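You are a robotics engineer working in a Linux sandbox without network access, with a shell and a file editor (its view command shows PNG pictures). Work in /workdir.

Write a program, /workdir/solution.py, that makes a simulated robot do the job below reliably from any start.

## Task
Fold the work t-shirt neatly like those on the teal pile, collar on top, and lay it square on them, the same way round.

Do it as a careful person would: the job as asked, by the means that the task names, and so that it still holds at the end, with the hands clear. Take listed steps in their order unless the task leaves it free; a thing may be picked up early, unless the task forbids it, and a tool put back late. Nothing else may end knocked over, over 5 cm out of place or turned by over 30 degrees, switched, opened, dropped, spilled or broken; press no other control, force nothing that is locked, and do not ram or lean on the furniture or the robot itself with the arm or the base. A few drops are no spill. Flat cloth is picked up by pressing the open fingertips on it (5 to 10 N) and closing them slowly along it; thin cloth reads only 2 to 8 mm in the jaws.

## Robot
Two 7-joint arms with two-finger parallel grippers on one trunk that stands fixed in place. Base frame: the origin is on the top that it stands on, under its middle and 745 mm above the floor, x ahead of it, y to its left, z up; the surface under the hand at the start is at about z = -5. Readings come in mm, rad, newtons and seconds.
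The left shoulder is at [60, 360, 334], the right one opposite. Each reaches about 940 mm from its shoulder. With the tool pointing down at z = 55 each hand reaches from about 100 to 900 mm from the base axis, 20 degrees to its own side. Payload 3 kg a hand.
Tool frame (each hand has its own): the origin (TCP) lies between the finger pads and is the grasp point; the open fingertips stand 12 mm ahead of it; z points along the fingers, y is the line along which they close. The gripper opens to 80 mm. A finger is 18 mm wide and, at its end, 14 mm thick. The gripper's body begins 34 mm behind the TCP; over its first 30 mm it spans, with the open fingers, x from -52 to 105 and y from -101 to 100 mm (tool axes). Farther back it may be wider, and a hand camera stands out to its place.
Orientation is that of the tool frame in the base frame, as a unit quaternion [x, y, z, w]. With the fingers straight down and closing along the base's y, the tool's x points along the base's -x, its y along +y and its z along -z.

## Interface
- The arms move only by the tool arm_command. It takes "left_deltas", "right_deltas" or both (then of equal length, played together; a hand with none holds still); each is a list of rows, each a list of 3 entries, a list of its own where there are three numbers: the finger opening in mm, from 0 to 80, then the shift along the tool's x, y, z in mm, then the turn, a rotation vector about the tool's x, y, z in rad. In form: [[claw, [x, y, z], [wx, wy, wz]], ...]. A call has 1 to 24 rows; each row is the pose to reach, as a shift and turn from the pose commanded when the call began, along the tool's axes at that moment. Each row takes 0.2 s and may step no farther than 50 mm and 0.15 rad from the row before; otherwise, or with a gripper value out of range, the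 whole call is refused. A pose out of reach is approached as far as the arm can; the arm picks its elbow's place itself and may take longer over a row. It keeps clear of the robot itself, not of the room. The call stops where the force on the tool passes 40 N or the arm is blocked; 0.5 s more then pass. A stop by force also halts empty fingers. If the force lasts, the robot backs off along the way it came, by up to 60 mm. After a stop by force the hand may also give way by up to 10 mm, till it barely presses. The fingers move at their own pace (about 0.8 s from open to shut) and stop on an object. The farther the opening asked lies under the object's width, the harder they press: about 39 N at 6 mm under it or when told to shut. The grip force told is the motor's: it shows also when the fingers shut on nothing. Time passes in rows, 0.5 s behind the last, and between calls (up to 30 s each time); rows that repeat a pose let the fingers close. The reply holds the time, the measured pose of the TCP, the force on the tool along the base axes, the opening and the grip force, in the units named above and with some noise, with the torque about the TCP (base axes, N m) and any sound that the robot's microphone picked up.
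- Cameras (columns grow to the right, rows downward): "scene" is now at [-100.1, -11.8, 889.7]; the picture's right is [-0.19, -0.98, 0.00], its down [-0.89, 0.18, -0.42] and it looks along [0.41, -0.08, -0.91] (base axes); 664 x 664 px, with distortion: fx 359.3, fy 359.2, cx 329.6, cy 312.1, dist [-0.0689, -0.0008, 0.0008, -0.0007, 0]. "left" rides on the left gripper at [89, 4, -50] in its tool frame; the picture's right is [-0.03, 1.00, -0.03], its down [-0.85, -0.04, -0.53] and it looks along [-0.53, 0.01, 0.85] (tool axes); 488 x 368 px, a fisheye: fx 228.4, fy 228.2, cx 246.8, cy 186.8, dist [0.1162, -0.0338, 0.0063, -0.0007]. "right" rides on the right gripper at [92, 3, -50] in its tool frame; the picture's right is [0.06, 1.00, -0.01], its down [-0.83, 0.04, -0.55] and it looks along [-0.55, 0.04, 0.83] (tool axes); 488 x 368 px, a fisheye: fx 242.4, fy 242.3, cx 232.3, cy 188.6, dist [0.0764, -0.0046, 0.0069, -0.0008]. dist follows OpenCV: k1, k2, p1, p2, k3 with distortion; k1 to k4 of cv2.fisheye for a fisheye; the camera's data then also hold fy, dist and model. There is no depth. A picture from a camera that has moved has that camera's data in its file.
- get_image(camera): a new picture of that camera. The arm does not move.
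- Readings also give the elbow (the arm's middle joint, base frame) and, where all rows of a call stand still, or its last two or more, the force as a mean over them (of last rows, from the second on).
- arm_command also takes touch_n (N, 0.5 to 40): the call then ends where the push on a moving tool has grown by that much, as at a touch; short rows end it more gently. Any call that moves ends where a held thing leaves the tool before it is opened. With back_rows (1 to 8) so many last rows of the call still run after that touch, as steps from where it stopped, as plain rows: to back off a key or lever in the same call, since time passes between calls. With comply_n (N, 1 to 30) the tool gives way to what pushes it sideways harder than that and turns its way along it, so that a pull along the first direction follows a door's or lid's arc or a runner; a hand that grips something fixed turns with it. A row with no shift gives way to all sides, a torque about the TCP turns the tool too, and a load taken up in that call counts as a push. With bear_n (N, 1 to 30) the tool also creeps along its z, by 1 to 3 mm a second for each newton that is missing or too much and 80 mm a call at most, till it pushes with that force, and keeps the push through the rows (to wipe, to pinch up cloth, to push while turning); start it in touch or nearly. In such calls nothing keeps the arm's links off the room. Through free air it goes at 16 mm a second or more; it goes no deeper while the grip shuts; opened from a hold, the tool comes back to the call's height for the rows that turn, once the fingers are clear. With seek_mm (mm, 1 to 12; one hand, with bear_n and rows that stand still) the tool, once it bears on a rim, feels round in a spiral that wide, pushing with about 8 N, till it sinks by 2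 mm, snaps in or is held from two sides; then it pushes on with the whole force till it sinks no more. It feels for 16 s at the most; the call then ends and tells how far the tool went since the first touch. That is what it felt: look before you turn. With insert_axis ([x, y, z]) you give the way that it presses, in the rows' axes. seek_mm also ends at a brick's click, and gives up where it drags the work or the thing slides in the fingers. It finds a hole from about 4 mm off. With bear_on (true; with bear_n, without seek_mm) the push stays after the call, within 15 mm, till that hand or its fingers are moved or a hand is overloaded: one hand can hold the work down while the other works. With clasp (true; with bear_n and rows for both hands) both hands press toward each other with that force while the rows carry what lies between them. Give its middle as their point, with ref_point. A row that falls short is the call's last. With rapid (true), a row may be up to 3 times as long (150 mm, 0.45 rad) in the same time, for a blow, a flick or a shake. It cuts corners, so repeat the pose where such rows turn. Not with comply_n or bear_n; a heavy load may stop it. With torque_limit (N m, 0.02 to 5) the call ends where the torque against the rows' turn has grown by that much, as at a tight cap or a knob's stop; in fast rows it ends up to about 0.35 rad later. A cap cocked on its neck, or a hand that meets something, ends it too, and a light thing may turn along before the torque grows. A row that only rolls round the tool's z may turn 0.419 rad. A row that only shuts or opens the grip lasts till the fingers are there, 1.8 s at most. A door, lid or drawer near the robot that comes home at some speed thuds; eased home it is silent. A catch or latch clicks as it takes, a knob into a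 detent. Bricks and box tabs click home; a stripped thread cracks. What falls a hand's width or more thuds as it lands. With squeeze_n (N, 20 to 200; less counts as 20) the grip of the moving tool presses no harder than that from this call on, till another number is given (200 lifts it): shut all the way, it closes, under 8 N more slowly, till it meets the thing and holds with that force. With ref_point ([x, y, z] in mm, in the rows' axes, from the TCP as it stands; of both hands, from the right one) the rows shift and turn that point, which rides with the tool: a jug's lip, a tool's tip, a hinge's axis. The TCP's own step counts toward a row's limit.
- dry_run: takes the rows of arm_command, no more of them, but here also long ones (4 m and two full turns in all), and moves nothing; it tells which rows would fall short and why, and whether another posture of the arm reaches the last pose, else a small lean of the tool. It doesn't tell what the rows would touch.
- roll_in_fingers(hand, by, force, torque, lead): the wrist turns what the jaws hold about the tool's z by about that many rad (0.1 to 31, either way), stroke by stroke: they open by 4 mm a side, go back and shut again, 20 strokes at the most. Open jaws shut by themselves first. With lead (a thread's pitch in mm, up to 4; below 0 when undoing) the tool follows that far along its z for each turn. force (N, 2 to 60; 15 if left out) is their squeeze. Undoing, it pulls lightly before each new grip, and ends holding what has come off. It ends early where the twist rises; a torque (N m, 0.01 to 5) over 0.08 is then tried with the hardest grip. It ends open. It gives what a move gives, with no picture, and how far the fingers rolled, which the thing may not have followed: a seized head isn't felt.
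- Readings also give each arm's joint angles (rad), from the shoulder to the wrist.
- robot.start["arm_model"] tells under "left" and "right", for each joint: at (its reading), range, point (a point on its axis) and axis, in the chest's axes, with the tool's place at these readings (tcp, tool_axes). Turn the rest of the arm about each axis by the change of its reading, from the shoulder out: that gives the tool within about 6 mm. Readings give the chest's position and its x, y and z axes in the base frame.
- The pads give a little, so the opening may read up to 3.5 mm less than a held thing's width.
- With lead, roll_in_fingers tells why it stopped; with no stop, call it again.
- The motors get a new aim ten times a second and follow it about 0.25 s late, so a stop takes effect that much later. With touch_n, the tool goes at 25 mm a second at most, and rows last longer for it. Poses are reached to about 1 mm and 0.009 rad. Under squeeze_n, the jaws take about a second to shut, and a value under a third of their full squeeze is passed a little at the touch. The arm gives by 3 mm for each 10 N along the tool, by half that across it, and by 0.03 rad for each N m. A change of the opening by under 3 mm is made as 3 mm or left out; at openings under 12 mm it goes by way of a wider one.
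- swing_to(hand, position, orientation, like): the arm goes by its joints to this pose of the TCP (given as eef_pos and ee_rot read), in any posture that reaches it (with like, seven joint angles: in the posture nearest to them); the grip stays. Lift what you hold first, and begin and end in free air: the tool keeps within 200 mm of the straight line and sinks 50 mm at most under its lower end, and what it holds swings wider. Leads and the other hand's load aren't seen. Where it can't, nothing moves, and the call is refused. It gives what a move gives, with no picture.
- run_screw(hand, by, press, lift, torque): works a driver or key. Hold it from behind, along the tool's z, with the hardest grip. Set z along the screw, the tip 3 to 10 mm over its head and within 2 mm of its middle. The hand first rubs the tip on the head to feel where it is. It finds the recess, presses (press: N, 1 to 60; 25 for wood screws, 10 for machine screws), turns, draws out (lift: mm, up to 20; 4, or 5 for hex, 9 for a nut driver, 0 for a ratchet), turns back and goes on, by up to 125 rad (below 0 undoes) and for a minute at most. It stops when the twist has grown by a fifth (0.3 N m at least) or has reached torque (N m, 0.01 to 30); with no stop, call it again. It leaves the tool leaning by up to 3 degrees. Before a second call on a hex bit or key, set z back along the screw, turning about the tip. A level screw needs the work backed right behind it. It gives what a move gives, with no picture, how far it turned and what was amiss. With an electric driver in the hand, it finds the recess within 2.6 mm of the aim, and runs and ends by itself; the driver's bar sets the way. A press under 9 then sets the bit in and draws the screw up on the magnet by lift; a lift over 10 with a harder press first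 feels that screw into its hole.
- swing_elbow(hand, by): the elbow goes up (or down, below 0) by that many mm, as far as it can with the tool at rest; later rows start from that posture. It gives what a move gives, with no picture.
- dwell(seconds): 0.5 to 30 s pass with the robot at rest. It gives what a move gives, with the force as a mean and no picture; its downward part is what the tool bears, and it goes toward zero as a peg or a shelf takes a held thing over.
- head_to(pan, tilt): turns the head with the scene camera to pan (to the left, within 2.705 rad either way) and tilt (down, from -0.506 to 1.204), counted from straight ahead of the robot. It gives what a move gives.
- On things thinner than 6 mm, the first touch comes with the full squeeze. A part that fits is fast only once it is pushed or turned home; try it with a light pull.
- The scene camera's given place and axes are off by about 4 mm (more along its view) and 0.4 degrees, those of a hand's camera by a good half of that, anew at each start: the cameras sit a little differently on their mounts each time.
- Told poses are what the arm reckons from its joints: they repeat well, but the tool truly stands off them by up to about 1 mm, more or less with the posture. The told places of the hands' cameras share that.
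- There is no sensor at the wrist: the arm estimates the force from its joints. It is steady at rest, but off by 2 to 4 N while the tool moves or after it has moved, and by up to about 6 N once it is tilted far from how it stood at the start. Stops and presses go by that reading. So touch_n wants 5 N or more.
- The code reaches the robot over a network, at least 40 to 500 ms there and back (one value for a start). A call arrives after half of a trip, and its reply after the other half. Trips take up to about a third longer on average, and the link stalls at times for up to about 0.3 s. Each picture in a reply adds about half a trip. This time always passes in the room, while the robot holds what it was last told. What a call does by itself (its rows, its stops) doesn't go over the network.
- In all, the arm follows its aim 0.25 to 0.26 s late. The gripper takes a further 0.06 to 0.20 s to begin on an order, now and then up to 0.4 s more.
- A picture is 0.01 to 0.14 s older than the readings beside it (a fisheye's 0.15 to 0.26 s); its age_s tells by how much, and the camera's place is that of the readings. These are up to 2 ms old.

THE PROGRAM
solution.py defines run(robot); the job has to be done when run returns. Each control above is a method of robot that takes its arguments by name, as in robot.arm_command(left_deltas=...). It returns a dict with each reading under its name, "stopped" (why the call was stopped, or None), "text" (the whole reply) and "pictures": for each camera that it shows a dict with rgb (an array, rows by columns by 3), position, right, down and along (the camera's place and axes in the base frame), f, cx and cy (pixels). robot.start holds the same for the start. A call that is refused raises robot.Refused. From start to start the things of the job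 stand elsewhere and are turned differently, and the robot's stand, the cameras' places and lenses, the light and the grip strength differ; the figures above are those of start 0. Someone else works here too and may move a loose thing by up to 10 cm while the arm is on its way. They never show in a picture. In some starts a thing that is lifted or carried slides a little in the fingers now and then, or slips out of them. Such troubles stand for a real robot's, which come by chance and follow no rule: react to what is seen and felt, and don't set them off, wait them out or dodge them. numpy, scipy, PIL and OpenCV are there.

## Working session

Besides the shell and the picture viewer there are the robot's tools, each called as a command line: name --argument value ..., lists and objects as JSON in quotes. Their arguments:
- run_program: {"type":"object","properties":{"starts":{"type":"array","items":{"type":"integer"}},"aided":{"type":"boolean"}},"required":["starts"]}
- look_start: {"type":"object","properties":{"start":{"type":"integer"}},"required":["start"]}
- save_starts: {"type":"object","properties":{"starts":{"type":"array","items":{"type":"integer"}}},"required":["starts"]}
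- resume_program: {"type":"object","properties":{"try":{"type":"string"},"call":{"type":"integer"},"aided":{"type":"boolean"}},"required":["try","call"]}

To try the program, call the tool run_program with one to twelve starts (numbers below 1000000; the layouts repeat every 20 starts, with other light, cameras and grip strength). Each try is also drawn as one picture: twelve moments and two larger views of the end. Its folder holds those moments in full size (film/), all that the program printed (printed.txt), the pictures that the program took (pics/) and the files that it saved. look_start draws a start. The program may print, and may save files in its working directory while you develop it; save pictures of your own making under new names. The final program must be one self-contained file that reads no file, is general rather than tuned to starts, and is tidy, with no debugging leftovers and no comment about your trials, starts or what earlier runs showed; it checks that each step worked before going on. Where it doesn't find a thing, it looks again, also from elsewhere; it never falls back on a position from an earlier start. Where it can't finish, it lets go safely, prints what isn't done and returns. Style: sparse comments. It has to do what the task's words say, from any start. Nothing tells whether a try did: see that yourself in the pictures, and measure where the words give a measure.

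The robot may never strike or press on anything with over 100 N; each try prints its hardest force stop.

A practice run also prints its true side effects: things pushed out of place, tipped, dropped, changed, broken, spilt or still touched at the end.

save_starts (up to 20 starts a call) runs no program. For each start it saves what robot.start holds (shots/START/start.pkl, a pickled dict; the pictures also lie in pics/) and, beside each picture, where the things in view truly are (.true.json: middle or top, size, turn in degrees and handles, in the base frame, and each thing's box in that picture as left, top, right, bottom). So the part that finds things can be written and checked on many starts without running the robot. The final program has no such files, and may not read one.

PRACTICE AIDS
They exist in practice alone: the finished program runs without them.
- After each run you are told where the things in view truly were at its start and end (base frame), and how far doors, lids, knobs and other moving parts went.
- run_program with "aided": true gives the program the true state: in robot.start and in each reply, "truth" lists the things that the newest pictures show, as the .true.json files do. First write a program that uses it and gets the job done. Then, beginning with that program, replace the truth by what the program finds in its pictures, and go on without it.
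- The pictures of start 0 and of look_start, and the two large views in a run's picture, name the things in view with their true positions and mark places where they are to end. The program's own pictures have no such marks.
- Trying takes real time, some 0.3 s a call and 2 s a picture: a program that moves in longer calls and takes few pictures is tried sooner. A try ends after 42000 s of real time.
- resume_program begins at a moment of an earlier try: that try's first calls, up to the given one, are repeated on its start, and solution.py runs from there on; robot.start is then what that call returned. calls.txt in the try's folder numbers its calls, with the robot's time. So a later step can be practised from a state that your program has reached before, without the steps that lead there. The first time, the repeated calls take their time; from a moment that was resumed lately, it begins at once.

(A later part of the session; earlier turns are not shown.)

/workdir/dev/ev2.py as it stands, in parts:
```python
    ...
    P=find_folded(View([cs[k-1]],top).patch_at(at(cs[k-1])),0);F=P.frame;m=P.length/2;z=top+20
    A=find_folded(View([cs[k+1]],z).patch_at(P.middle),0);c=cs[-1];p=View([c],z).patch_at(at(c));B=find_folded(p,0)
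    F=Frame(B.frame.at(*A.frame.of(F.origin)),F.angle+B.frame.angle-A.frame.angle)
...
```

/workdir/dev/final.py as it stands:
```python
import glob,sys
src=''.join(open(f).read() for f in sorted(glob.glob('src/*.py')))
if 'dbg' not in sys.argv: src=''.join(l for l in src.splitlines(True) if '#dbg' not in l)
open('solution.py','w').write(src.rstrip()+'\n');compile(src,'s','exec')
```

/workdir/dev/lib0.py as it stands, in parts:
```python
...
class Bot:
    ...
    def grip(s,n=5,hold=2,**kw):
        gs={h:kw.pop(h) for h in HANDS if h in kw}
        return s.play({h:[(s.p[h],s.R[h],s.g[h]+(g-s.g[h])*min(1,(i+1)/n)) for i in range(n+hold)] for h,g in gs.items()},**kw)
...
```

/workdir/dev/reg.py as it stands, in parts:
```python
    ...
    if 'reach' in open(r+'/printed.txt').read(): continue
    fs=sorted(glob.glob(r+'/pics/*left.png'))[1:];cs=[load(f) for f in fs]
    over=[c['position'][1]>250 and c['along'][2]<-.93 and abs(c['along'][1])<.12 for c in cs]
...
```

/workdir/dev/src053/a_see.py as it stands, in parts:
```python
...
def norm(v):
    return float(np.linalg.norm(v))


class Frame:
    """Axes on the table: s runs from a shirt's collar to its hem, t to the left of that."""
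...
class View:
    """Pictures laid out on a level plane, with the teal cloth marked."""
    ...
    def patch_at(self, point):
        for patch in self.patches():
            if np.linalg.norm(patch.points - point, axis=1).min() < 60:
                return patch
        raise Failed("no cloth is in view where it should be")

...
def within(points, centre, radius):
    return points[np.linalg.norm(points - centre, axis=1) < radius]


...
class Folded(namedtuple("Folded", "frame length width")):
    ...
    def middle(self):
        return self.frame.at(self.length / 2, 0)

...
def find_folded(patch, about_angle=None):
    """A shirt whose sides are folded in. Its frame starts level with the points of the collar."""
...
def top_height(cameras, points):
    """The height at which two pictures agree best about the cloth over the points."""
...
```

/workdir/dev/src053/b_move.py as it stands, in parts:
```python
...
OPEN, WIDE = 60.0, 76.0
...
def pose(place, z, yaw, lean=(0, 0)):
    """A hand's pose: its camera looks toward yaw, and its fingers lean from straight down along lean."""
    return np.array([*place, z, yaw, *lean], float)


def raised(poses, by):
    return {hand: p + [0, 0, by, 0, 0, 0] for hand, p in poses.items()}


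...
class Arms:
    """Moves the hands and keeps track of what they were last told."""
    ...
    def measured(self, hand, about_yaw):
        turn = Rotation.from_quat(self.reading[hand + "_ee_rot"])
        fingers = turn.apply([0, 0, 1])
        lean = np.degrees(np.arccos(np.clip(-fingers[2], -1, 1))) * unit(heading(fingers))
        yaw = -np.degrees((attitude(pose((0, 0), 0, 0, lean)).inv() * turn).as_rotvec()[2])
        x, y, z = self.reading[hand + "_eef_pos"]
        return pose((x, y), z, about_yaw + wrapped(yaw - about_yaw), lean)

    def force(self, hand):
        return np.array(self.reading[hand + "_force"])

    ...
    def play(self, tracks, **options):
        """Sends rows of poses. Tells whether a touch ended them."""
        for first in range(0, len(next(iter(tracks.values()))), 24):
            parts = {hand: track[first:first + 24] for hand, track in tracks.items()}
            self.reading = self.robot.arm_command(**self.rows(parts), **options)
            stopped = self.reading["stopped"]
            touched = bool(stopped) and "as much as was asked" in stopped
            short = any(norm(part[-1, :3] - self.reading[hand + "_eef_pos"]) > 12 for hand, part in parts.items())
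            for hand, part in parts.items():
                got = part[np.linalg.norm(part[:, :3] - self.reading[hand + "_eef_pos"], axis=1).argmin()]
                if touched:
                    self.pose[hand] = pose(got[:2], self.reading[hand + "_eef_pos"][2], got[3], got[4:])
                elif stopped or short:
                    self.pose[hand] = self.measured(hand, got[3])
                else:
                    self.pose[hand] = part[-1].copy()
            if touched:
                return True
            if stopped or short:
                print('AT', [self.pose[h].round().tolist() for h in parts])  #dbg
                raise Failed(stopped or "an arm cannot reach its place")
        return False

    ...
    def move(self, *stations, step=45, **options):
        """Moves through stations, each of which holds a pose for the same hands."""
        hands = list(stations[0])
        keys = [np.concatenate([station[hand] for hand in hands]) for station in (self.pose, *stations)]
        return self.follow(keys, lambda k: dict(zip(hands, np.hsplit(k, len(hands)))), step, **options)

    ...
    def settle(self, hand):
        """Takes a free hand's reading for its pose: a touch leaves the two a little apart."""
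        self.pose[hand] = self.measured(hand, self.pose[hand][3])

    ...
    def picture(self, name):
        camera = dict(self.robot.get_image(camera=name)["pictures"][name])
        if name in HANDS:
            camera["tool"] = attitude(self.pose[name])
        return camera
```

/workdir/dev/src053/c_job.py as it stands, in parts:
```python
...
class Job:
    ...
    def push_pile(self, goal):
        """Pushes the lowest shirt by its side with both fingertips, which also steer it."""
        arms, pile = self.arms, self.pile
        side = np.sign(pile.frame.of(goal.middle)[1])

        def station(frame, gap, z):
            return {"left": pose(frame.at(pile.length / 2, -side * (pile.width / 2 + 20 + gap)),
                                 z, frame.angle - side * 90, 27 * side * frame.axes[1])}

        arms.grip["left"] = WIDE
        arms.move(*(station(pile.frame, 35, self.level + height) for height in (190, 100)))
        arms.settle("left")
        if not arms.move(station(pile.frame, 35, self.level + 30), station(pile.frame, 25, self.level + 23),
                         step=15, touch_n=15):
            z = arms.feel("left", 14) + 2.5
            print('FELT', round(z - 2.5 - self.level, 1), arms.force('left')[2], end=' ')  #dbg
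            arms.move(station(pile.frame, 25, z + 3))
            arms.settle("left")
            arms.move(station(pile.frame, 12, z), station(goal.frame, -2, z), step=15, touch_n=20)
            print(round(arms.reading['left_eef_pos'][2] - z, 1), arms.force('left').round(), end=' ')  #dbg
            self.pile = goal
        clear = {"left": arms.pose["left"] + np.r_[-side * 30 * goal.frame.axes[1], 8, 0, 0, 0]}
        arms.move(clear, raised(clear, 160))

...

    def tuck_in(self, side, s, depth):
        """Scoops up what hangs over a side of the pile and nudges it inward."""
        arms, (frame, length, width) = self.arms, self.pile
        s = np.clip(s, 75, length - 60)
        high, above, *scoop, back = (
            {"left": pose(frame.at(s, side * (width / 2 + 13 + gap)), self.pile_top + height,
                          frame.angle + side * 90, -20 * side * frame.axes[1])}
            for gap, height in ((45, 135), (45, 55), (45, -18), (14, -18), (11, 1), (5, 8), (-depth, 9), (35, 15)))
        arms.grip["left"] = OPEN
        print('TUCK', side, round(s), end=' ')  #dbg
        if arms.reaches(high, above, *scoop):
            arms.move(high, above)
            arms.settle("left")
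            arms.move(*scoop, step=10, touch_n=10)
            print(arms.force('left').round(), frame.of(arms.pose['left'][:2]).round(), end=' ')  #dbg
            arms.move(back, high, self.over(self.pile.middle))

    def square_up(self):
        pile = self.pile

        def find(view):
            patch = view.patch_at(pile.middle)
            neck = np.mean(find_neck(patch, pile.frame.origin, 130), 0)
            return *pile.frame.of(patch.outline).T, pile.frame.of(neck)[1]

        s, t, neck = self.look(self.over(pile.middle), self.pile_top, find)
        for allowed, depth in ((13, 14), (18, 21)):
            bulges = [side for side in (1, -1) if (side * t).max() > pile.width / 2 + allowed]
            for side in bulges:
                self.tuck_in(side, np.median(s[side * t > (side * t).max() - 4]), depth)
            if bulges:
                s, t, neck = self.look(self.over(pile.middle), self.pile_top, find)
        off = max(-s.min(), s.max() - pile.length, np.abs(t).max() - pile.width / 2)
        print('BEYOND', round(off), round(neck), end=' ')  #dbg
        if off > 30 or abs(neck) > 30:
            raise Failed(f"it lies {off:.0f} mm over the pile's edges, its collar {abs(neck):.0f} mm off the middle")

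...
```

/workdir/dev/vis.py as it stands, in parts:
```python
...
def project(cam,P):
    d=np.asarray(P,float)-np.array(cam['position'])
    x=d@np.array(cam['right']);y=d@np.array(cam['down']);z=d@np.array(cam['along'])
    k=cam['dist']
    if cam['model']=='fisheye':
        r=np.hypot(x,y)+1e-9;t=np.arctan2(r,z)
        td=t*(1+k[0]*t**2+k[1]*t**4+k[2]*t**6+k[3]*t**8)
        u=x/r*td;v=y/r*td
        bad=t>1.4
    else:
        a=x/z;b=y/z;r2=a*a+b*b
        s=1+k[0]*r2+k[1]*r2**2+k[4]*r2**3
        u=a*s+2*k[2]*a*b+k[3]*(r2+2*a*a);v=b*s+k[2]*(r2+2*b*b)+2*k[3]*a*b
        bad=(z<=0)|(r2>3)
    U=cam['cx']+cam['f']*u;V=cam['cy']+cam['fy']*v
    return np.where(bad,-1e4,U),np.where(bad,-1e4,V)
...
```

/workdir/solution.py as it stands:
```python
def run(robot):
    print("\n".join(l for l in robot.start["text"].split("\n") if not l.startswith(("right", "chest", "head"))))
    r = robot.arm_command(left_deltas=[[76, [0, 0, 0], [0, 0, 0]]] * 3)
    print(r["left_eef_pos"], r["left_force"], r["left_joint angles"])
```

```bash
cd /workdir && for r in runs/052_* runs/050_*; do echo -n "$r "; python - $r <<'EOF'
import sys,re
r=sys.argv[1];L=open(r+'/log.txt').read().split('[return_pile')[1].split('\n')[1:5]
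lv=float(re.search(r"'level':([-\d.]+)",open(r+'/state_return_pile.txt').read()).group(1))
print(round(lv,1),[round(eval(re.search(r'l (\[.*?\])',l).group(1))[2]-lv,1) for l in L],re.search(r'q\[.*?\]',L[0]).group(0),re.search(r'q\[.*?\]',L[1]).group(0))
EOF
done
```

```text
runs/052_start117 -5.4 [100.4, 23.9, 15.9, 21.4] q[1.1, 0.2, -0.6, 2.6, -0.4, 0.8, -0.5] q[1.0, 0.4, -0.5, 2.6, -0.2, 0.5, -0.6]
runs/052_start119 -8.6 [97.8, 23.2, 17.0, 22.5] q[1.8, 0.7, -1.2, 2.5, 0.4, 0.7, -1.2] q[1.6, 0.8, -0.9, 2.5, 0.5, 0.6, -1.3]
runs/052_start123 -7.4 [99.0, 23.8, 16.9, 22.2] q[1.4, 0.5, -0.8, 2.4, -0.1, 0.7, -1.0] q[1.2, 0.7, -0.7, 2.3, -0.0, 0.5, -1.1]
runs/052_start124 -11.1 [99.1, 23.3, 17.0, 22.5] q[0.3, 0.2, 0.1, 2.6, -0.8, 0.7, -0.6] q[0.4, 0.4, 0.0, 2.5, -1.0, 0.6, -0.4]
runs/052_start125 -2.7 [99.5, 23.4, 16.4, 22.2] q[0.3, 0.3, 0.2, 2.3, -0.7, 0.9, -0.6] q[0.3, 0.5, 0.1, 2.3, -0.8, 0.7, -0.5]
runs/052_start126 -4.0 [99.1, 24.1, 16.3, 22.0] q[0.6, 0.2, -0.2, 2.5, -0.8, 0.6, -0.7] q[0.7, 0.4, -0.3, 2.5, -0.9, 0.5, -0.6]
runs/052_start129 -5.2 [98.8, 23.4, 16.9, 21.9] q[2.1, 0.5, -1.4, 2.8, 0.2, 0.5, -1.2] q[1.6, 0.6, -0.9, 2.8, 0.3, 0.3, -1.2]
runs/052_start131 -4.2 [99.5, 22.2, 16.2, 21.4] q[1.9, 0.5, -1.3, 2.7, 0.2, 0.5, -1.3] q[1.5, 0.7, -0.9, 2.7, 0.3, 0.3, -1.3]
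runs/052_start52 -10.3 [99.5, 23.6, 16.0, 21.1] q[1.3, 0.3, -0.9, 2.6, -0.6, 0.5, -0.9] q[1.2, 0.5, -0.7, 2.6, -0.5, 0.3, -0.9]
runs/052_start53 -8.7 [97.2, 22.7, 16.8, 22.1] q[2.1, 0.8, -1.3, 2.7, 0.7, 0.7, -1.5] q[1.8, 0.9, -1.0, 2.7, 0.9, 0.5, -1.6]
runs/052_start56 -9.4 [99.6, 22.7, 16.9, 22.3] q[2.0, 0.5, -1.4, 2.8, 0.1, 0.5, -1.2] q[1.5, 0.6, -0.8, 2.8, 0.2, 0.2, -1.2]
runs/052_start58 -2.5 [99.1, 23.4, 16.2, 21.9] q[1.0, 0.2, -0.6, 2.5, -0.3, 0.8, -0.6] q[1.0, 0.5, -0.5, 2.5, -0.2, 0.6, -0.6]
runs/050_start117 -5.3 [99.9, 23.5, 15.9, 21.0] q[1.1, 0.2, -0.6, 2.6, -0.4, 0.8, -0.5] q[1.0, 0.4, -0.5, 2.6, -0.2, 0.5, -0.6]
runs/050_start119 -8.4 [99.9, 23.2, 17.0, 22.4] q[1.8, 0.7, -1.2, 2.5, 0.4, 0.7, -1.2] q[1.6, 0.8, -0.9, 2.5, 0.5, 0.5, -1.3]
runs/050_start120 -6.1 [97.2, 23.1, 16.5, 22.0] q[1.9, 0.7, -1.2, 2.6, 0.4, 0.7, -1.3] q[1.6, 0.8, -0.9, 2.6, 0.5, 0.5, -1.3]
runs/050_start121 -6.3 [101.3, 23.5, 16.5, 21.4] q[1.9, 0.6, -1.3, 2.6, 0.4, 0.7, -1.2] q[1.6, 0.7, -0.9, 2.6, 0.5, 0.5, -1.3]
runs/050_start122 -7.8 [99.3, 22.6, 17.0, 22.0] q[0.3, 0.1, 0.1, 2.7, -1.0, 0.6, -0.6] q[0.3, 0.4, 0.0, 2.6, -1.3, 0.5, -0.4]
runs/050_start126 -4.1 [99.2, 23.6, 16.4, 21.8] q[0.5, 0.2, -0.0, 2.5, -0.8, 0.6, -0.7] q[0.5, 0.4, -0.1, 2.5, -1.0, 0.5, -0.6]
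runs/050_start127 -5.7 [98.7, 23.5, 16.2, 21.8] q[1.8, 0.7, -1.2, 2.5, 0.4, 0.7, -1.2] q[1.6, 0.8, -0.9, 2.5, 0.5, 0.6, -1.3]
runs/050_start128 -9.4 [100.2, 23.2, 16.4, 21.9] q[1.4, 0.5, -0.9, 2.4, -0.1, 0.6, -1.1] q[1.3, 0.7, -0.7, 2.3, 0.0, 0.5, -1.1]
runs/050_start130 -7.1 [98.8, 23.2, 15.8, 20.8] q[1.6, 0.6, -1.1, 2.4, 0.2, 0.8, -1.0] q[1.4, 0.7, -0.8, 2.4, 0.3, 0.6, -1.0]
runs/050_start54 -1.6 [99.9, 23.3, 16.4, 21.6] q[1.8, 0.5, -1.2, 2.6, 0.2, 0.7, -1.0] q[1.5, 0.7, -0.9, 2.5, 0.4, 0.5, -1.1]
runs/050_start55 -7.3 [97.6, 22.2, 16.3, 22.1] q[1.0, 0.1, -0.6, 2.7, -0.5, 0.7, -0.5] q[1.0, 0.4, -0.5, 2.7, -0.4, 0.4, -0.5]
runs/050_start58 -2.6 [99.4, 23.9, 16.3, 22.0] q[1.8, 0.7, -1.2, 2.5, 0.5, 0.9, -1.1] q[1.6, 0.8, -1.0, 2.5, 0.6, 0.7, -1.2]
```

```bash
cd /workdir && python dev/final.py && cat >> solution.py <<'EOF'


def run(robot):
    arms = Arms(robot)
    arms.pose["left"] = arms.measured("left", -90)
    arms.grip["left"] = WIDE
    p0 = arms.pose["left"].copy()
    for step, touch in [(2.4, 6)] * 4 + [(1.5, 6)] * 4 + [(0.8, 6)] * 4 + [(0.8, 5)] * 2:
        try:
            arms.move({"left": raised(arms.pose, -14)["left"]}, step=step, touch_n=touch)
        except Failed as e:
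            pass
        print(step, touch, arms.reading["left_eef_pos"][2], arms.reading["left_force"], (arms.reading["stopped"] or '')[:130])
        arms.move({"left": p0 + [0, 0, 15, 0, 0, 0]})
        arms.settle("left")
        arms.move({"left": p0 + [0, 0, np.random.rand(), 0, 0, 0]}, step=5)
EOF
```

```text
(no output)
```

resume_program --try "053_start140" --call 82 --aided true

```text
start 140: the program ran to its end; ended at 224 s after 42 calls; force stops 0; side effects: staff pile was pushed out of place; picture: runs/056_start140/film.png
truly, at the start (base frame, mm): work t-shirt middle [350.0, -5.0, 6.0], its own corners (two of the hem, then the upper outer ends) [[630.0, -169.0, -3.0], [593.0, 292.0, 9.0], [189.0, 290.0, 9.0], [269.0, -375.0, 2.0]], the middle of its top edge [124.0, -59.0, -3.0], 72% lying open; folded work t-shirt middle [416.0, 540.0, 25.0], turned 96.0 degrees; folded work t-shirt middle [411.0, 540.0, 4.0], turned 93.0 degrees
truly, at the end (base frame, mm): work t-shirt middle [437.0, 415.0, 50.0], its own corners (two of the hem, then the upper outer ends) [[313.0, 310.0, 44.0], [303.0, 478.0, 42.0], [380.0, 439.0, 55.0], [344.0, 420.0, 57.0]], the middle of its top edge [257.0, 418.0, 36.0], 30% lying open; folded work t-shirt middle [423.0, 416.0, 25.0], turned 92.0 degrees; folded work t-shirt middle [418.0, 420.0, 4.0], turned 89.0 degrees
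2.4 6 10.2 [1.1, -0.7, 1.5] stopped in row 5 (left hand): the force on the tool changed by as much as was asked; the commanded pose now lies on the row's line
2.4 6 10.5 [0.6, -2.1, 0.0] stopped in row 6 (left hand): the force on the tool changed by as much as was asked; the commanded pose now lies on the row's line
2.4 6 10.4 [0.7, -0.5, 1.3] stopped in row 5 (left hand): the force on the tool changed by as much as was asked; the commanded pose now lies on the row's line
2.4 6 10.5 [0.8, -0.9, 1.9] stopped in row 6 (left hand): the force on the tool changed by as much as was asked; the commanded pose now lies on the row's line
1.5 6 10.4 [1.3, -1.0, 0.7] stopped in row 8 (left hand): the force on the tool changed by as much as was asked; the commanded pose now lies on the row's line
1.5 6 10.4 [1.7, -1.8, 1.7] stopped in row 8 (left hand): the force on the tool changed by as much as was asked; the commanded pose now lies on the row's line
1.5 6 10.3 [1.8, -1.3, 1.3] stopped in row 8 (left hand): the force on the tool changed by as much as was asked; the commanded pose now lies on the row's line
1.5 6 10.3 [1.0, -1.4, 0.2] stopped in row 8 (left hand): the force on the tool changed by as much as was asked; the commanded pose now lies on the row's line
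0.8 6 10.3 [0.5, -2.6, 1.8] stopped in row 13 (left hand): the force on the tool changed by as much as was asked; the commanded pose now lies on the row's lin
0.8 6 10.4 [1.1, -3.0, 1.4] stopped in row 15 (left hand): the force on the tool changed by as much as was asked; the commanded pose now lies on the row's lin
0.8 6 10.8 [1.8, -2.6, 0.9] stopped in row 12 (left hand): the force on the tool changed by as much as was asked; the commanded pose now lies on the row's lin
0.8 6 10.6 [1.4, -1.2, 0.5] stopped in row 13 (left hand): the force on the tool changed by as much as was asked; the commanded pose now lies on the row's lin
0.8 5 10.4 [1.4, -2.2, 0.5] stopped in row 14 (left hand): the force on the tool changed by as much as was asked; the commanded pose now lies on the row's lin
0.8 5 10.4 [0.0, -1.2, 1.1] stopped in row 15 (left hand): the force on the tool changed by as much as was asked; the commanded pose now lies on the row's lin
```

```bash
cd /workdir && sed -i 's/for step, touch in .*/for step, touch in [(2.0, 6)] * 6 + [(2.8, 6)] * 6 + [(3.5, 6)] * 6 + [(1, 6)] * 8:/; s/\[:130\])/[30:105])/' solution.py
```

```text
(no output)
```

resume_program --try "053_start140" --call 82 --aided true

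```text
start 140: the program ran to its end; ended at 268 s after 78 calls; force stops 1, the hardest at 40 N; side effects: staff pile was pushed out of place; picture: runs/057_start140/film.png
truly, at the start (base frame, mm): work t-shirt middle [350.0, -5.0, 6.0], its own corners (two of the hem, then the upper outer ends) [[630.0, -169.0, -3.0], [593.0, 292.0, 9.0], [189.0, 290.0, 9.0], [269.0, -375.0, 2.0]], the middle of its top edge [124.0, -59.0, -3.0], 72% lying open; folded work t-shirt middle [416.0, 540.0, 25.0], turned 96.0 degrees; folded work t-shirt middle [411.0, 540.0, 4.0], turned 93.0 degrees
truly, at the end (base frame, mm): work t-shirt middle [437.0, 415.0, 50.0], its own corners (two of the hem, then the upper outer ends) [[313.0, 310.0, 44.0], [303.0, 478.0, 42.0], [380.0, 439.0, 55.0], [344.0, 420.0, 57.0]], the middle of its top edge [257.0, 418.0, 36.0], 30% lying open; folded work t-shirt middle [423.0, 416.0, 25.0], turned 92.0 degrees; folded work t-shirt middle [418.0, 420.0, 4.0], turned 89.0 degrees
commanded pose n
2.0 6 10.3 [1.2, -1.8, 1.2] the force on the tool changed by as much as was asked; the commanded pose n
2.0 6 10.4 [1.6, -1.4, 2.2] the force on the tool changed by as much as was asked; the commanded pose n
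2.0 6 10.3 [1.0, -0.3, 1.7] the force on the tool changed by as much as was asked; the commanded pose n
2.0 6 10.4 [1.7, -1.7, 0.6] the force on the tool changed by as much as was asked; the commanded pose n
2.8 6 10.5 [0.8, -0.4, 1.7] the force on the tool changed by as much as was asked; the commanded pose n
2.8 6 10.6 [-0.6, -2.1, 1.0] the force on the tool passed its limit at 40 N (the readings are from after
2.8 6 10.3 [0.9, -1.3, 2.9] the force on the tool changed by as much as was asked; the commanded pose n
2.8 6 10.4 [1.4, -2.6, 1.1] the force on the tool changed by as much as was asked; the commanded pose n
2.8 6 10.3 [0.9, -1.9, 1.6] the force on the tool changed by as much as was asked; the commanded pose n
2.8 6 10.5 [0.7, -1.2, 0.9] the force on the tool changed by as much as was asked; the commanded pose n
3.5 6 10.4 [0.8, -1.5, 0.0] the force on the tool changed by as much as was asked; the commanded pose n
3.5 6 10.4 [1.8, -2.4, 0.6] the force on the tool changed by as much as was asked; the commanded pose n
3.5 6 10.3 [1.1, -1.8, 0.8] the force on the tool changed by as much as was asked; the commanded pose n
3.5 6 10.4 [1.2, -0.8, 0.0] the force on the tool changed by as much as was asked; the commanded pose n
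3.5 6 10.5 [-0.2, -2.5, 1.4] the force on the tool changed by as much as was asked; the commanded pose n
3.5 6 10.4 [1.2, -1.3, 0.5] the force on the tool changed by as much as was asked; the commanded pose n
1 6 10.5 [1.3, -2.3, 0.1]  the force on the tool changed by as much as was asked; the commanded pose 
1 6 10.3 [0.7, -1.3, 0.9]  the force on the tool changed by as much as was asked; the commanded pose 
1 6 10.4 [2.1, -1.7, 1.2]  the force on the tool changed by as much as was asked; the commanded pose 
1 6 10.3 [2.0, -2.3, -0.4]  the force on the tool changed by as much as was asked; the commanded pose 
1 6 10.4 [1.5, -1.6, 1.7]  the force on the tool changed by as much as was asked; the commanded pose 
1 6 10.3 [1.1, -1.7, 1.1]  the force on the tool changed by as much as was asked; the commanded pose 
1 6 10.3 [0.9, -1.6, 0.3]  the force on the tool changed by as much as was asked; the commanded pose 
1 6 10.2 [0.4, -1.6, 0.5]  the force on the tool changed by as much as was asked; the commanded pose
```

```bash
cd /workdir && cat runs/04[45]_*/printed.txt runs/05[02]_*/printed.txt | grep -o "FELT [0-9.]* [-0-9.]* [-0-9.]*" | python -c "
import sys,numpy as np
a=np.array([l.split()[1:] for l in sys.stdin],float);print(len(a),np.percentile(a[:,0],[0,5,50,95,100]),np.percentile(a[:,2],[0,5,50,95,100]))"
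python - <<'EOF'
s=open('/workdir/dev/ev2.py').read()
s=s.replace("A=find_folded(View([cs[k+1]],z)","j=max(i for i in range(k+1,len(cs)) if norm(at(cs[i])-at(cs[k+1]))<12);A=find_folded(View([cs[j]],z)")
open('/workdir/dev/ev2.py','w').write(s)
EOF
python dev/ev2.py 6 053
```

```text
94 [14.8  15.43 16.5  17.   17.2 ] [-1.3   -0.7    0.15   0.935  1.1  ]
start132 pile 351 272 at [526. 531.] size 372 275 beyond box [5, -1, -6, 7] stick 8 neck -3 turn 2.2
start133 pile 348 271 at [378. 532.] size 373 279 beyond box [4, -1, -1, 4] stick 5 neck 2 turn 0.5
start134 pile 351 273 at [358. 565.] size 371 275 beyond box [7, -2, -5, 3] stick 5 neck 3 turn 0.7
start135 pile 350 273 at [315. 520.] size 376 283 beyond box [4, 6, 10, 3] stick 10 neck 9 turn -0.3
start136 pile 349 271 at [398. 541.] size 368 278 beyond box [3, 0, 4, 1] stick 6 neck -6 turn 2.0
start137 pile 350 272 at [335. 502.] size 369 275 beyond box [1, 2, 1, -1] stick 7 neck 4 turn 1.6
start138 pile 349 272 at [339. 531.] size 372 288 beyond box [4, -1, 7, 8] stick 7 neck 4 turn -0.1
start139 pile 350 273 at [411. 601.] size 364 270 beyond box [-5, 0, 0, 5] stick 17 neck 16 turn -0.5
start140 pile 347 271 at [422. 415.] size 362 285 beyond box [-1, -5, -1, 8] stick 5 neck 4 turn 0.2
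start141 pile 348 272 at [406. 510.] size 368 273 beyond box [1, 2, -2, -4] stick 6 neck 13 turn -0.5
start142 pile 348 270 at [481. 486.] size 369 280 beyond box [2, 4, 15, 0] stick 14 neck -7 turn 1.6
start143 pile 348 271 at [536. 485.] size 360 288 beyond box [-4, 0, 7, 11] stick 11 neck -2 turn 0.1
```

View /workdir/pics/t.png

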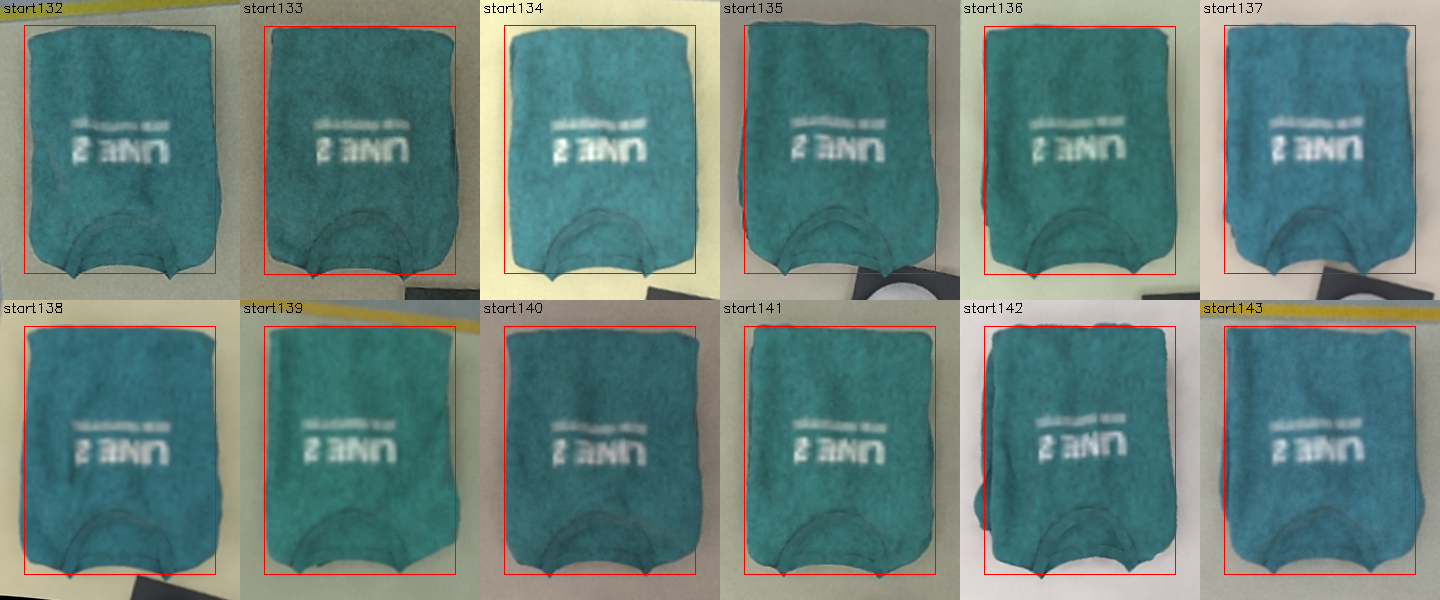

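```bash
cd /workdir && cat dev/stages.py | head -30; for s in 142 139 143; do ls runs/053_start$s/pics | grep png | tr '\n' ' '; echo; done
```

```text
import sys,glob,os;sys.path[:0]=['dev']
import vis
exec(''.join(open(f).read() for f in sorted(glob.glob('src/*.py'))))
rows=[];res=1.5
for a in sys.argv[1:]:
    r='runs/'+a;d=eval(open(r+'/state_smooth_fold.txt').read().split('\n')[1]);P=d['pile'];F=P.frame;z=d['level']+50
    fs=sorted(glob.glob(r+'/pics/*.png'));k=max(i for i,f in enumerate(fs) if 'scene' in f)
    c=vis.load(fs[k]);Z,T=np.meshgrid(np.arange(470,-10,-1.5),np.arange(180,-180,-1.5),indexing='ij')
    u,v,_=project(c,np.dstack([0*Z+400,T-10,Z]));ims=[cv2.remap(np.ascontiguousarray(c['rgb'][...,::-1]),u,v,cv2.INTER_CUBIC),cv2.resize(cv2.imread(fs[k+1]),(424,320))]
    for f in fs[k+2:-2]:
        c=vis.load(f);S,T=np.meshgrid(np.arange(420,-60,-res),np.arange(190,-190,-res),indexing='ij');W=F.origin+S[...,None]*F.axes[0]+T[...,None]*F.axes[1]
        u,v,_=project(c,np.dstack([W,0*S+z]));im=cv2.remap(np.ascontiguousarray(c['rgb'][...,::-1]),u,v,cv2.INTER_CUBIC)
        px=lambda s,t:(int((190-t)/res),int((420-s)/res));m=P.length/2;cv2.rectangle(im,px(m+186,143),px(m-186,-143),(0,0,255),1);ims.append(im)
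    im=np.hstack(ims)[:,:1440].copy();cv2.putText(im,a,(3,12),0,.45,(0,255,255));rows.append(np.pad(im,((0,0),(0,1440-im.shape[1]),(0,0))));print(a,d.get('aside'),d['apart'],d['pile_top']-d['level'])
cv2.imwrite('pics/h.png',np.vstack(rows))
000_left.png 000_right.png 000_scene.png 001_scene.png 003_left.png 005_left.png 008_left.png 013_left.png 014_right.png 017_left.png 039_left.png 040_right.png 043_left.png 053_left.png 071_scene.png 076_left.png 092_left.png 100_left.png 107_left.png 117_left.png 
000_left.png 000_right.png 000_scene.png 001_scene.png 003_left.png 005_left.png 008_left.png 013_left.png 014_right.png 017_left.png 040_left.png 041_right.png 044_left.png 055_left.png 072_scene.png 076_left.png 092_left.png 100_left.png 110_left.png 
000_left.png 000_right.png 000_scene.png 001_scene.png 003_left.png 005_left.png 008_left.png 013_left.png 014_right.png 018_left.png 041_left.png 042_right.png 045_left.png 057_left.png 075_scene.png 079_left.png 096_left.png 108_left.png 121_left.png 131_left.png 
```

```bash
cd /workdir && cat > dev/stages2.py <<'EOF'
"""stages of an unaided run"""
import sys,glob,os;sys.path[:0]=['dev']
import vis
exec(''.join(open(f).read() for f in sorted(glob.glob('src/*.py'))))
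rows=[];res=1.5
def load(f):
    c=vis.load(f);a,d=(np.array(c[k]) for k in ('along','down'));x=-.54*a-.84*d;z=.84*a-.54*d;c['tool']=Rotation.from_matrix(np.c_[x,np.cross(z,x),z]);return c
for a in sys.argv[1:]:
    r='runs/'+a
    fs=sorted(glob.glob(r+'/pics/*.png'));k=max(i for i,f in enumerate(fs) if 'scene' in f)
    cs=[load(f) for f in sorted(glob.glob(r+'/pics/*left.png'))[1:3]];at=lambda c:np.array(c['position'][:2])+[50,0]
    p=View(cs[:2],35).patch_at(at(cs[1]));top=top_height(cs[:2],within(p.points,p.middle,110)[::3])
    c=load(fs[k-1]);P=find_folded(View([c],top).patch_at(at(c)),0);F=P.frame;z=top+18
    c=vis.load(fs[k]);Z,T=np.meshgrid(np.arange(470,-10,-1.5),np.arange(180,-180,-1.5),indexing='ij')
    u,v,_=project(c,np.dstack([0*Z+400,T-10,Z]));ims=[cv2.remap(np.ascontiguousarray(c['rgb'][...,::-1]),u,v,cv2.INTER_CUBIC),cv2.resize(cv2.imread(fs[k+1]),(424,320))]
    for f in fs[k+2:-1]:
        c=vis.load(f);S,T=np.meshgrid(np.arange(420,-60,-res),np.arange(190,-190,-res),indexing='ij');W=F.origin+S[...,None]*F.axes[0]+T[...,None]*F.axes[1]
        u,v,_=project(c,np.dstack([W,0*S+z]));im=cv2.remap(np.ascontiguousarray(c['rgb'][...,::-1]),u,v,cv2.INTER_CUBIC)
        px=lambda s,t:(int((190-t)/res),int((420-s)/res));m=P.length/2;cv2.rectangle(im,px(m+186,143),px(m-186,-143),(0,0,255),1);ims.append(im)
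        s,t=F.of(View([c],z).patch_at(P.middle).outline).T;print((round(t.max()),round(t.min())),end=' ')
    print(a,top)
    im=np.hstack(ims)[:,:1440].copy();cv2.putText(im,a,(3,12),0,.45,(0,255,255));rows.append(np.pad(im,((0,0),(0,1440-im.shape[1]),(0,0))))
cv2.imwrite('pics/h.png',np.vstack(rows))
EOF
python dev/stages2.py 053_start142 053_start139 053_start143
```

```text
(158, -144) (160, -144) (158, -144) 053_start142 31.0
(143, -151) (144, -147) 053_start139 28.0
(151, -161) (152, -158) (150, -154) 053_start143 33.0
```

View /workdir/pics/h.png

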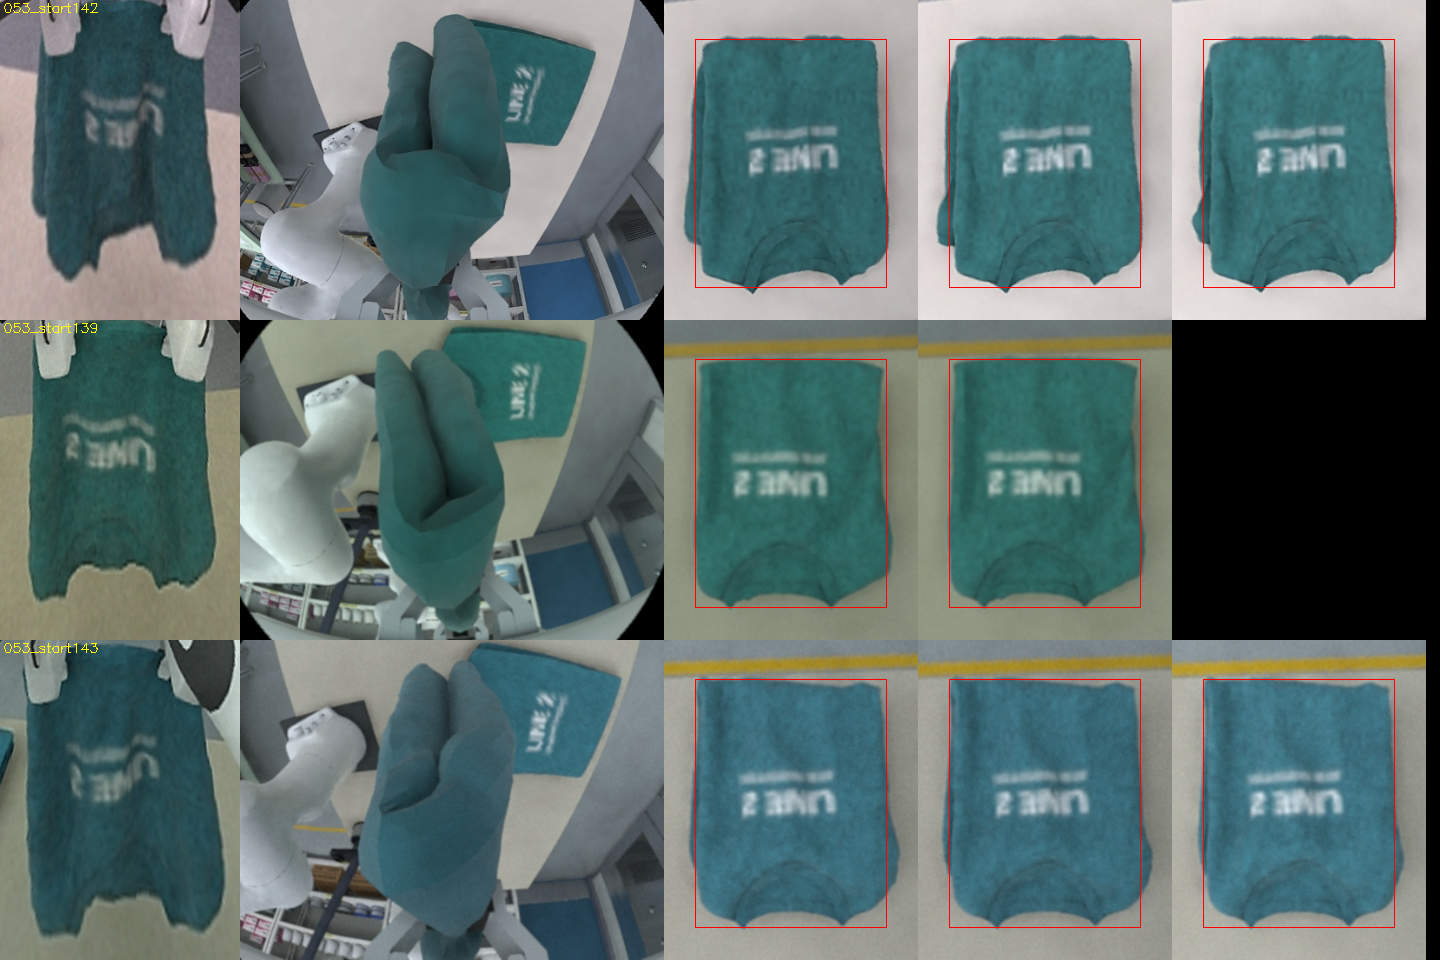

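```bash
cd /workdir && python - <<'EOF'
p='src/c_job.py';s=open(p).read()
a=s.index('        if not arms.move(station(pile.frame, 35, self.level + 30)');b=s.index('            self.pile = goal\n')
s=s[:a]+'''        z = self.level + 21  # the fingertips stay just off the table
        if not arms.move(station(pile.frame, 35, z + 10), station(pile.frame, 25, z + 3), step=15, touch_n=15):
            arms.settle("left")
            arms.move(station(pile.frame, 12, z), station(goal.frame, -2, z), step=15, touch_n=20)
            print(round(arms.reading['left_eef_pos'][2] - z, 1), arms.force('left').round(), end=' ')  #dbg
'''+s[b:]
s=s.replace('''    def tuck_in(self, side, s, depth):''','''    def tuck_in(self, side, s, depth, opening):''')
s=s.replace('''        arms.grip["left"] = OPEN
        print('TUCK\'''','''        arms.grip["left"] = opening
        print('TUCK\'''')
s=s.replace("for allowed, depth in ((13, 14), (18, 21)):","for allowed, depth, opening in ((13, 14, 40), (17, 18, 15), (19, 21, 25)):")
s=s.replace(".max() - 4]), depth)",".max() - 4]), depth, opening)")
s=s.replace("s = np.clip(s, 75, length - 60)","s = np.clip(s, 45 + opening / 2, length - 30 - opening / 2)")
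open(p,'w').write(s)
p='src/b_move.py';s=open(p).read()
s=s.replace('''touched = bool(stopped) and "as much as was asked" in stopped''','''touched = "touch_n" in options and "the force on the tool" in (stopped or "")''')
open(p,'w').write(s)
EOF
cat > dev/res_tuck.py <<'EOF'
"""res_tuck.py run : solution.py that resumes an unaided run at its first check picture"""
import sys,glob,os;sys.path[:0]=['dev']
import vis
src=''.join(open(f).read() for f in sorted(glob.glob('src/*.py')));exec(src)
def load(f):
    c=vis.load(f);a,d=(np.array(c[k]) for k in ('along','down'));x=-.54*a-.84*d;z=.84*a-.54*d;c['tool']=Rotation.from_matrix(np.c_[x,np.cross(z,x),z]);return c
D=[]
for a in sys.argv[1:]:
    r='runs/'+a
    fs=sorted(glob.glob(r+'/pics/*.png'));k=max(i for i,f in enumerate(fs) if 'scene' in f)
    cs=[load(f) for f in sorted(glob.glob(r+'/pics/*left.png'))[1:3]];at=lambda c:np.array(c['position'][:2])+[50,0]
    p=View(cs[:2],35).patch_at(at(cs[1]));top=top_height(cs[:2],within(p.points,p.middle,110)[::3])
    c=load(fs[k-1]);P=find_folded(View([c],top).patch_at(at(c)),0)
    calls=[l.split()[0] for l in open(r+'/calls.txt') if 'get_image' in l];print(a,'call',calls[k+2-3])
    D.append((P.middle.tolist(),P.frame.origin.tolist(),float(P.frame.angle),float(P.length),float(P.width),float(top)))
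open('solution.py','w').write(src+f'\nD={D!r}\n'+'''
def run(robot):
    job=Job(robot);m,o,a,l,w,top=min(D,key=lambda d:norm(np.array(d[0])-job.arms.pose['left'][:2]))
    job.pile=Folded(Frame(o,a),l,w);job.pile_top=top+15;job.level=job.arms.pose['left'][2]-444.6;ims=[];pic=job.arms.picture;F=job.pile.frame
    def picture(n):
        c=pic(n);res=1.5;z=top+18;S,T=np.meshgrid(np.arange(420,-60,-res),np.arange(190,-190,-res),indexing='ij');W=F.origin+S[...,None]*F.axes[0]+T[...,None]*F.axes[1]
        u,v,_=project(c,np.dstack([W,0*S+z]));im=cv2.remap(np.ascontiguousarray(c['rgb'][...,::-1]),u,v,cv2.INTER_CUBIC)
        px=lambda s,t:(int((190-t)/res),int((420-s)/res));cv2.rectangle(im,px(l/2+186,143),px(l/2-186,-143),(0,0,255),1);ims.append(im)
        s,t=F.of(View([c],z).patch_at(job.pile.middle).outline).T;print((round(t.max()),round(t.min())));cv2.imwrite('sheet.png',np.hstack(ims+[im*0]*(5-len(ims))));return c
    job.arms.picture=picture;job.square_up()
''')
EOF
python dev/res_tuck.py 053_start142 053_start143 053_start135
```

```text
053_start142 call 73
053_start143 call 73
053_start135 call 74
```

resume_program --try "053_start142" --call 73 --aided true

```text
start 142: the program ran to its end; ended at 190 s after 20 calls; force stops 0; side effects: none; picture: runs/058_start142/film.png
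truly, at the start (base frame, mm): work t-shirt middle [386.0, -30.0, 4.0], its own corners (two of the hem, then the upper outer ends) [[627.0, -246.0, -4.0], [683.0, 213.0, 7.0], [287.0, 292.0, 8.0], [232.0, -376.0, 1.0]], the middle of its top edge [153.0, -37.0, -4.0], 72% lying open; folded work t-shirt middle [478.0, 484.0, 23.0], turned 72.0 degrees; folded work t-shirt middle [477.0, 496.0, 3.0], turned 69.0 degrees
truly, at the end (base frame, mm): work t-shirt middle [487.0, 444.0, 46.0], its own corners (two of the hem, then the upper outer ends) [[316.0, 388.0, 42.0], [395.0, 605.0, 46.0], [417.0, 503.0, 38.0], [386.0, 466.0, 54.0]], the middle of its top edge [312.0, 482.0, 35.0], 29% lying open; folded work t-shirt middle [470.0, 445.0, 23.0], turned 73.0 degrees; folded work t-shirt middle [469.0, 458.0, 3.0], turned 71.0 degrees
(159, -144)
TUCK 1 99 [ 1.  1. -1.] [ 99. 134.] (160, -145)
TUCK 1 77 [-0.  1. -1.] [ 77. 130.] (157, -144)
TUCK 1 84 [ 1.  0. -0.] [ 84. 127.] (150, -144)
BEYOND 19 -10
```

resume_program --try "053_start143" --call 73 --aided true

```text
start 143: the program ran to its end; ended at 260 s after 28 calls; force stops 0; side effects: staff pile was pushed out of place; picture: runs/059_start143/film.png
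truly, at the start (base frame, mm): work t-shirt middle [409.0, -31.0, 4.0], its own corners (two of the hem, then the upper outer ends) [[659.0, -236.0, -4.0], [696.0, 225.0, 7.0], [297.0, 287.0, 8.0], [270.0, -382.0, 1.0]], the middle of its top edge [177.0, -48.0, -4.0], 72% lying open; folded work t-shirt middle [537.0, 483.0, 24.0], turned 85.0 degrees; folded work t-shirt middle [532.0, 491.0, 3.0], turned 83.0 degrees
truly, at the end (base frame, mm): work t-shirt middle [544.0, 374.0, 48.0], its own corners (two of the hem, then the upper outer ends) [[392.0, 327.0, 43.0], [434.0, 455.0, 41.0], [476.0, 412.0, 44.0], [454.0, 365.0, 57.0]], the middle of its top edge [365.0, 394.0, 35.0], 29% lying open; folded work t-shirt middle [525.0, 372.0, 24.0], turned 82.0 degrees; folded work t-shirt middle [521.0, 383.0, 3.0], turned 80.0 degrees
(151, -161)
TUCK 1 134 [-1.  0.  1.] [134. 134.] TUCK -1 98 [ 0. -1.  1.] [  98. -134.] (153, -157)
TUCK 1 132 [-1. -1.  0.] [132. 130.] TUCK -1 98 [ 1. -2.  0.] [  98. -130.] (151, -157)
TUCK -1 97 [ 0. -2.  0.] [  97. -127.] (151, -155)
BEYOND 20 0
```

```bash
cd /workdir && python -c "
import cv2,numpy as np,glob
cv2.imwrite('pics/h.png',np.vstack([cv2.imread(f) for f in sorted(glob.glob('runs/*/sheet.png'))[-2:]]))"
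```

```text
(no output)
```

View /workdir/pics/h.png

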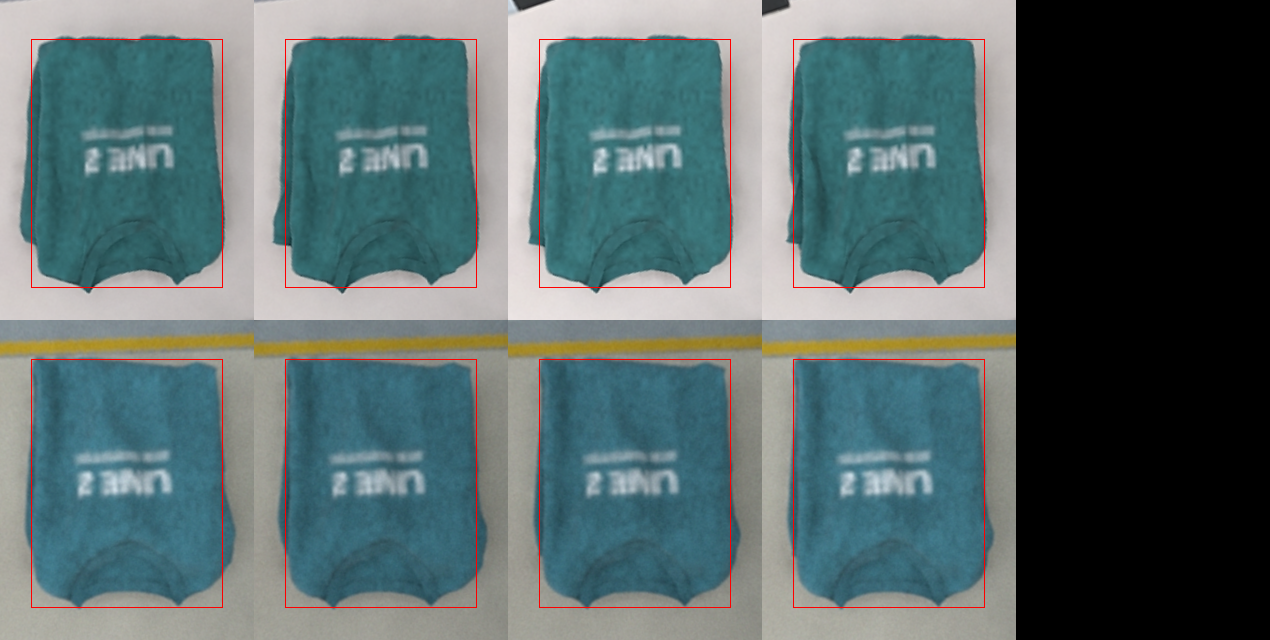

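```bash
cd /workdir && sed -i 's/((13, 14, 40), (17, 18, 15), (19, 21, 25))/((14, 17, 45), (17, 25, 28), (18, 31, 28))/' src/c_job.py && python dev/res_tuck.py 053_start142 053_start143 053_start135
```

```text
053_start142 call 73
053_start143 call 73
053_start135 call 74
```

resume_program --try "053_start142" --call 73 --aided true

```text
start 142: the program ran to its end; ended at 175 s after 14 calls; force stops 0; side effects: none; picture: runs/060_start142/film.png
truly, at the start (base frame, mm): work t-shirt middle [386.0, -30.0, 4.0], its own corners (two of the hem, then the upper outer ends) [[627.0, -246.0, -4.0], [683.0, 213.0, 7.0], [287.0, 292.0, 8.0], [232.0, -376.0, 1.0]], the middle of its top edge [153.0, -37.0, -4.0], 72% lying open; folded work t-shirt middle [478.0, 484.0, 23.0], turned 72.0 degrees; folded work t-shirt middle [477.0, 496.0, 3.0], turned 69.0 degrees
truly, at the end (base frame, mm): work t-shirt middle [487.0, 443.0, 46.0], its own corners (two of the hem, then the upper outer ends) [[316.0, 388.0, 42.0], [395.0, 603.0, 49.0], [417.0, 503.0, 38.0], [386.0, 466.0, 54.0]], the middle of its top edge [313.0, 482.0, 35.0], 29% lying open; folded work t-shirt middle [470.0, 445.0, 23.0], turned 73.0 degrees; folded work t-shirt middle [469.0, 458.0, 3.0], turned 71.0 degrees
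(159, -144)
TUCK 1 98 [ 0.  2. -1.] [ 98. 131.] (154, -144)
TUCK 1 94 [ 0.  1. -1.] [ 94. 123.] (148, -144)
BEYOND 19 -9
```

resume_program --try "053_start143" --call 73 --aided true

```text
start 143: the program ran to its end; ended at 260 s after 28 calls; force stops 0; side effects: staff pile was pushed out of place; picture: runs/061_start143/film.png
truly, at the start (base frame, mm): work t-shirt middle [409.0, -31.0, 4.0], its own corners (two of the hem, then the upper outer ends) [[659.0, -236.0, -4.0], [696.0, 225.0, 7.0], [297.0, 287.0, 8.0], [270.0, -382.0, 1.0]], the middle of its top edge [177.0, -48.0, -4.0], 72% lying open; folded work t-shirt middle [537.0, 483.0, 24.0], turned 85.0 degrees; folded work t-shirt middle [532.0, 491.0, 3.0], turned 83.0 degrees
truly, at the end (base frame, mm): work t-shirt middle [544.0, 373.0, 49.0], its own corners (two of the hem, then the upper outer ends) [[391.0, 329.0, 41.0], [434.0, 452.0, 42.0], [476.0, 411.0, 45.0], [454.0, 364.0, 57.0]], the middle of its top edge [365.0, 395.0, 35.0], 28% lying open; folded work t-shirt middle [525.0, 372.0, 24.0], turned 82.0 degrees; folded work t-shirt middle [521.0, 383.0, 3.0], turned 80.0 degrees
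(151, -161)
TUCK 1 132 [-1.  0.  1.] [132. 131.] TUCK -1 96 [ 1. -2.  0.] [  96. -131.] (152, -158)
TUCK 1 129 [-0.  1.  0.] [129. 123.] TUCK -1 100 [ 1. -2.  0.] [ 100. -123.] (148, -155)
TUCK -1 100 [ 0. -1.  0.] [ 100. -117.] (148, -152)
BEYOND 17 -2
```

resume_program --try "053_start135" --call 74 --aided true

```text
start 135: the program ran to its end; ended at 173 s after 14 calls; force stops 0; side effects: staff pile was pushed out of place; picture: runs/062_start135/film.png
truly, at the start (base frame, mm): work t-shirt middle [426.0, 2.0, 4.0], its own corners (two of the hem, then the upper outer ends) [[728.0, -116.0, -4.0], [620.0, 334.0, 7.0], [222.0, 269.0, 8.0], [403.0, -376.0, 1.0]], the middle of its top edge [211.0, -86.0, -4.0], 72% lying open; folded work t-shirt middle [319.0, 532.0, 24.0], turned 100.0 degrees
truly, at the end (base frame, mm): work t-shirt middle [355.0, 448.0, 48.0], its own corners (two of the hem, then the upper outer ends) [[242.0, 330.0, 43.0], [219.0, 500.0, 39.0], [288.0, 476.0, 47.0], [261.0, 461.0, 51.0]], the middle of its top edge [167.0, 406.0, 35.0], 29% lying open; folded work t-shirt middle [337.0, 444.0, 24.0], turned 101.0 degrees; folded work t-shirt middle [330.0, 454.0, 3.0], turned 99.0 degrees
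(143, -158)
TUCK -1 79 [ 0. -2.  2.] [  79. -132.] (145, -156)
TUCK -1 79 [ 2. -1.  0.] [  79. -124.] (145, -152)
BEYOND 17 -3
```

```bash
cd /workdir && python -c "
import cv2,numpy as np,glob
cv2.imwrite('pics/h.png',np.vstack([cv2.imread(f) for f in sorted(glob.glob('runs/*/sheet.png'))[-3:]]))"
```

```text
(no output)
```

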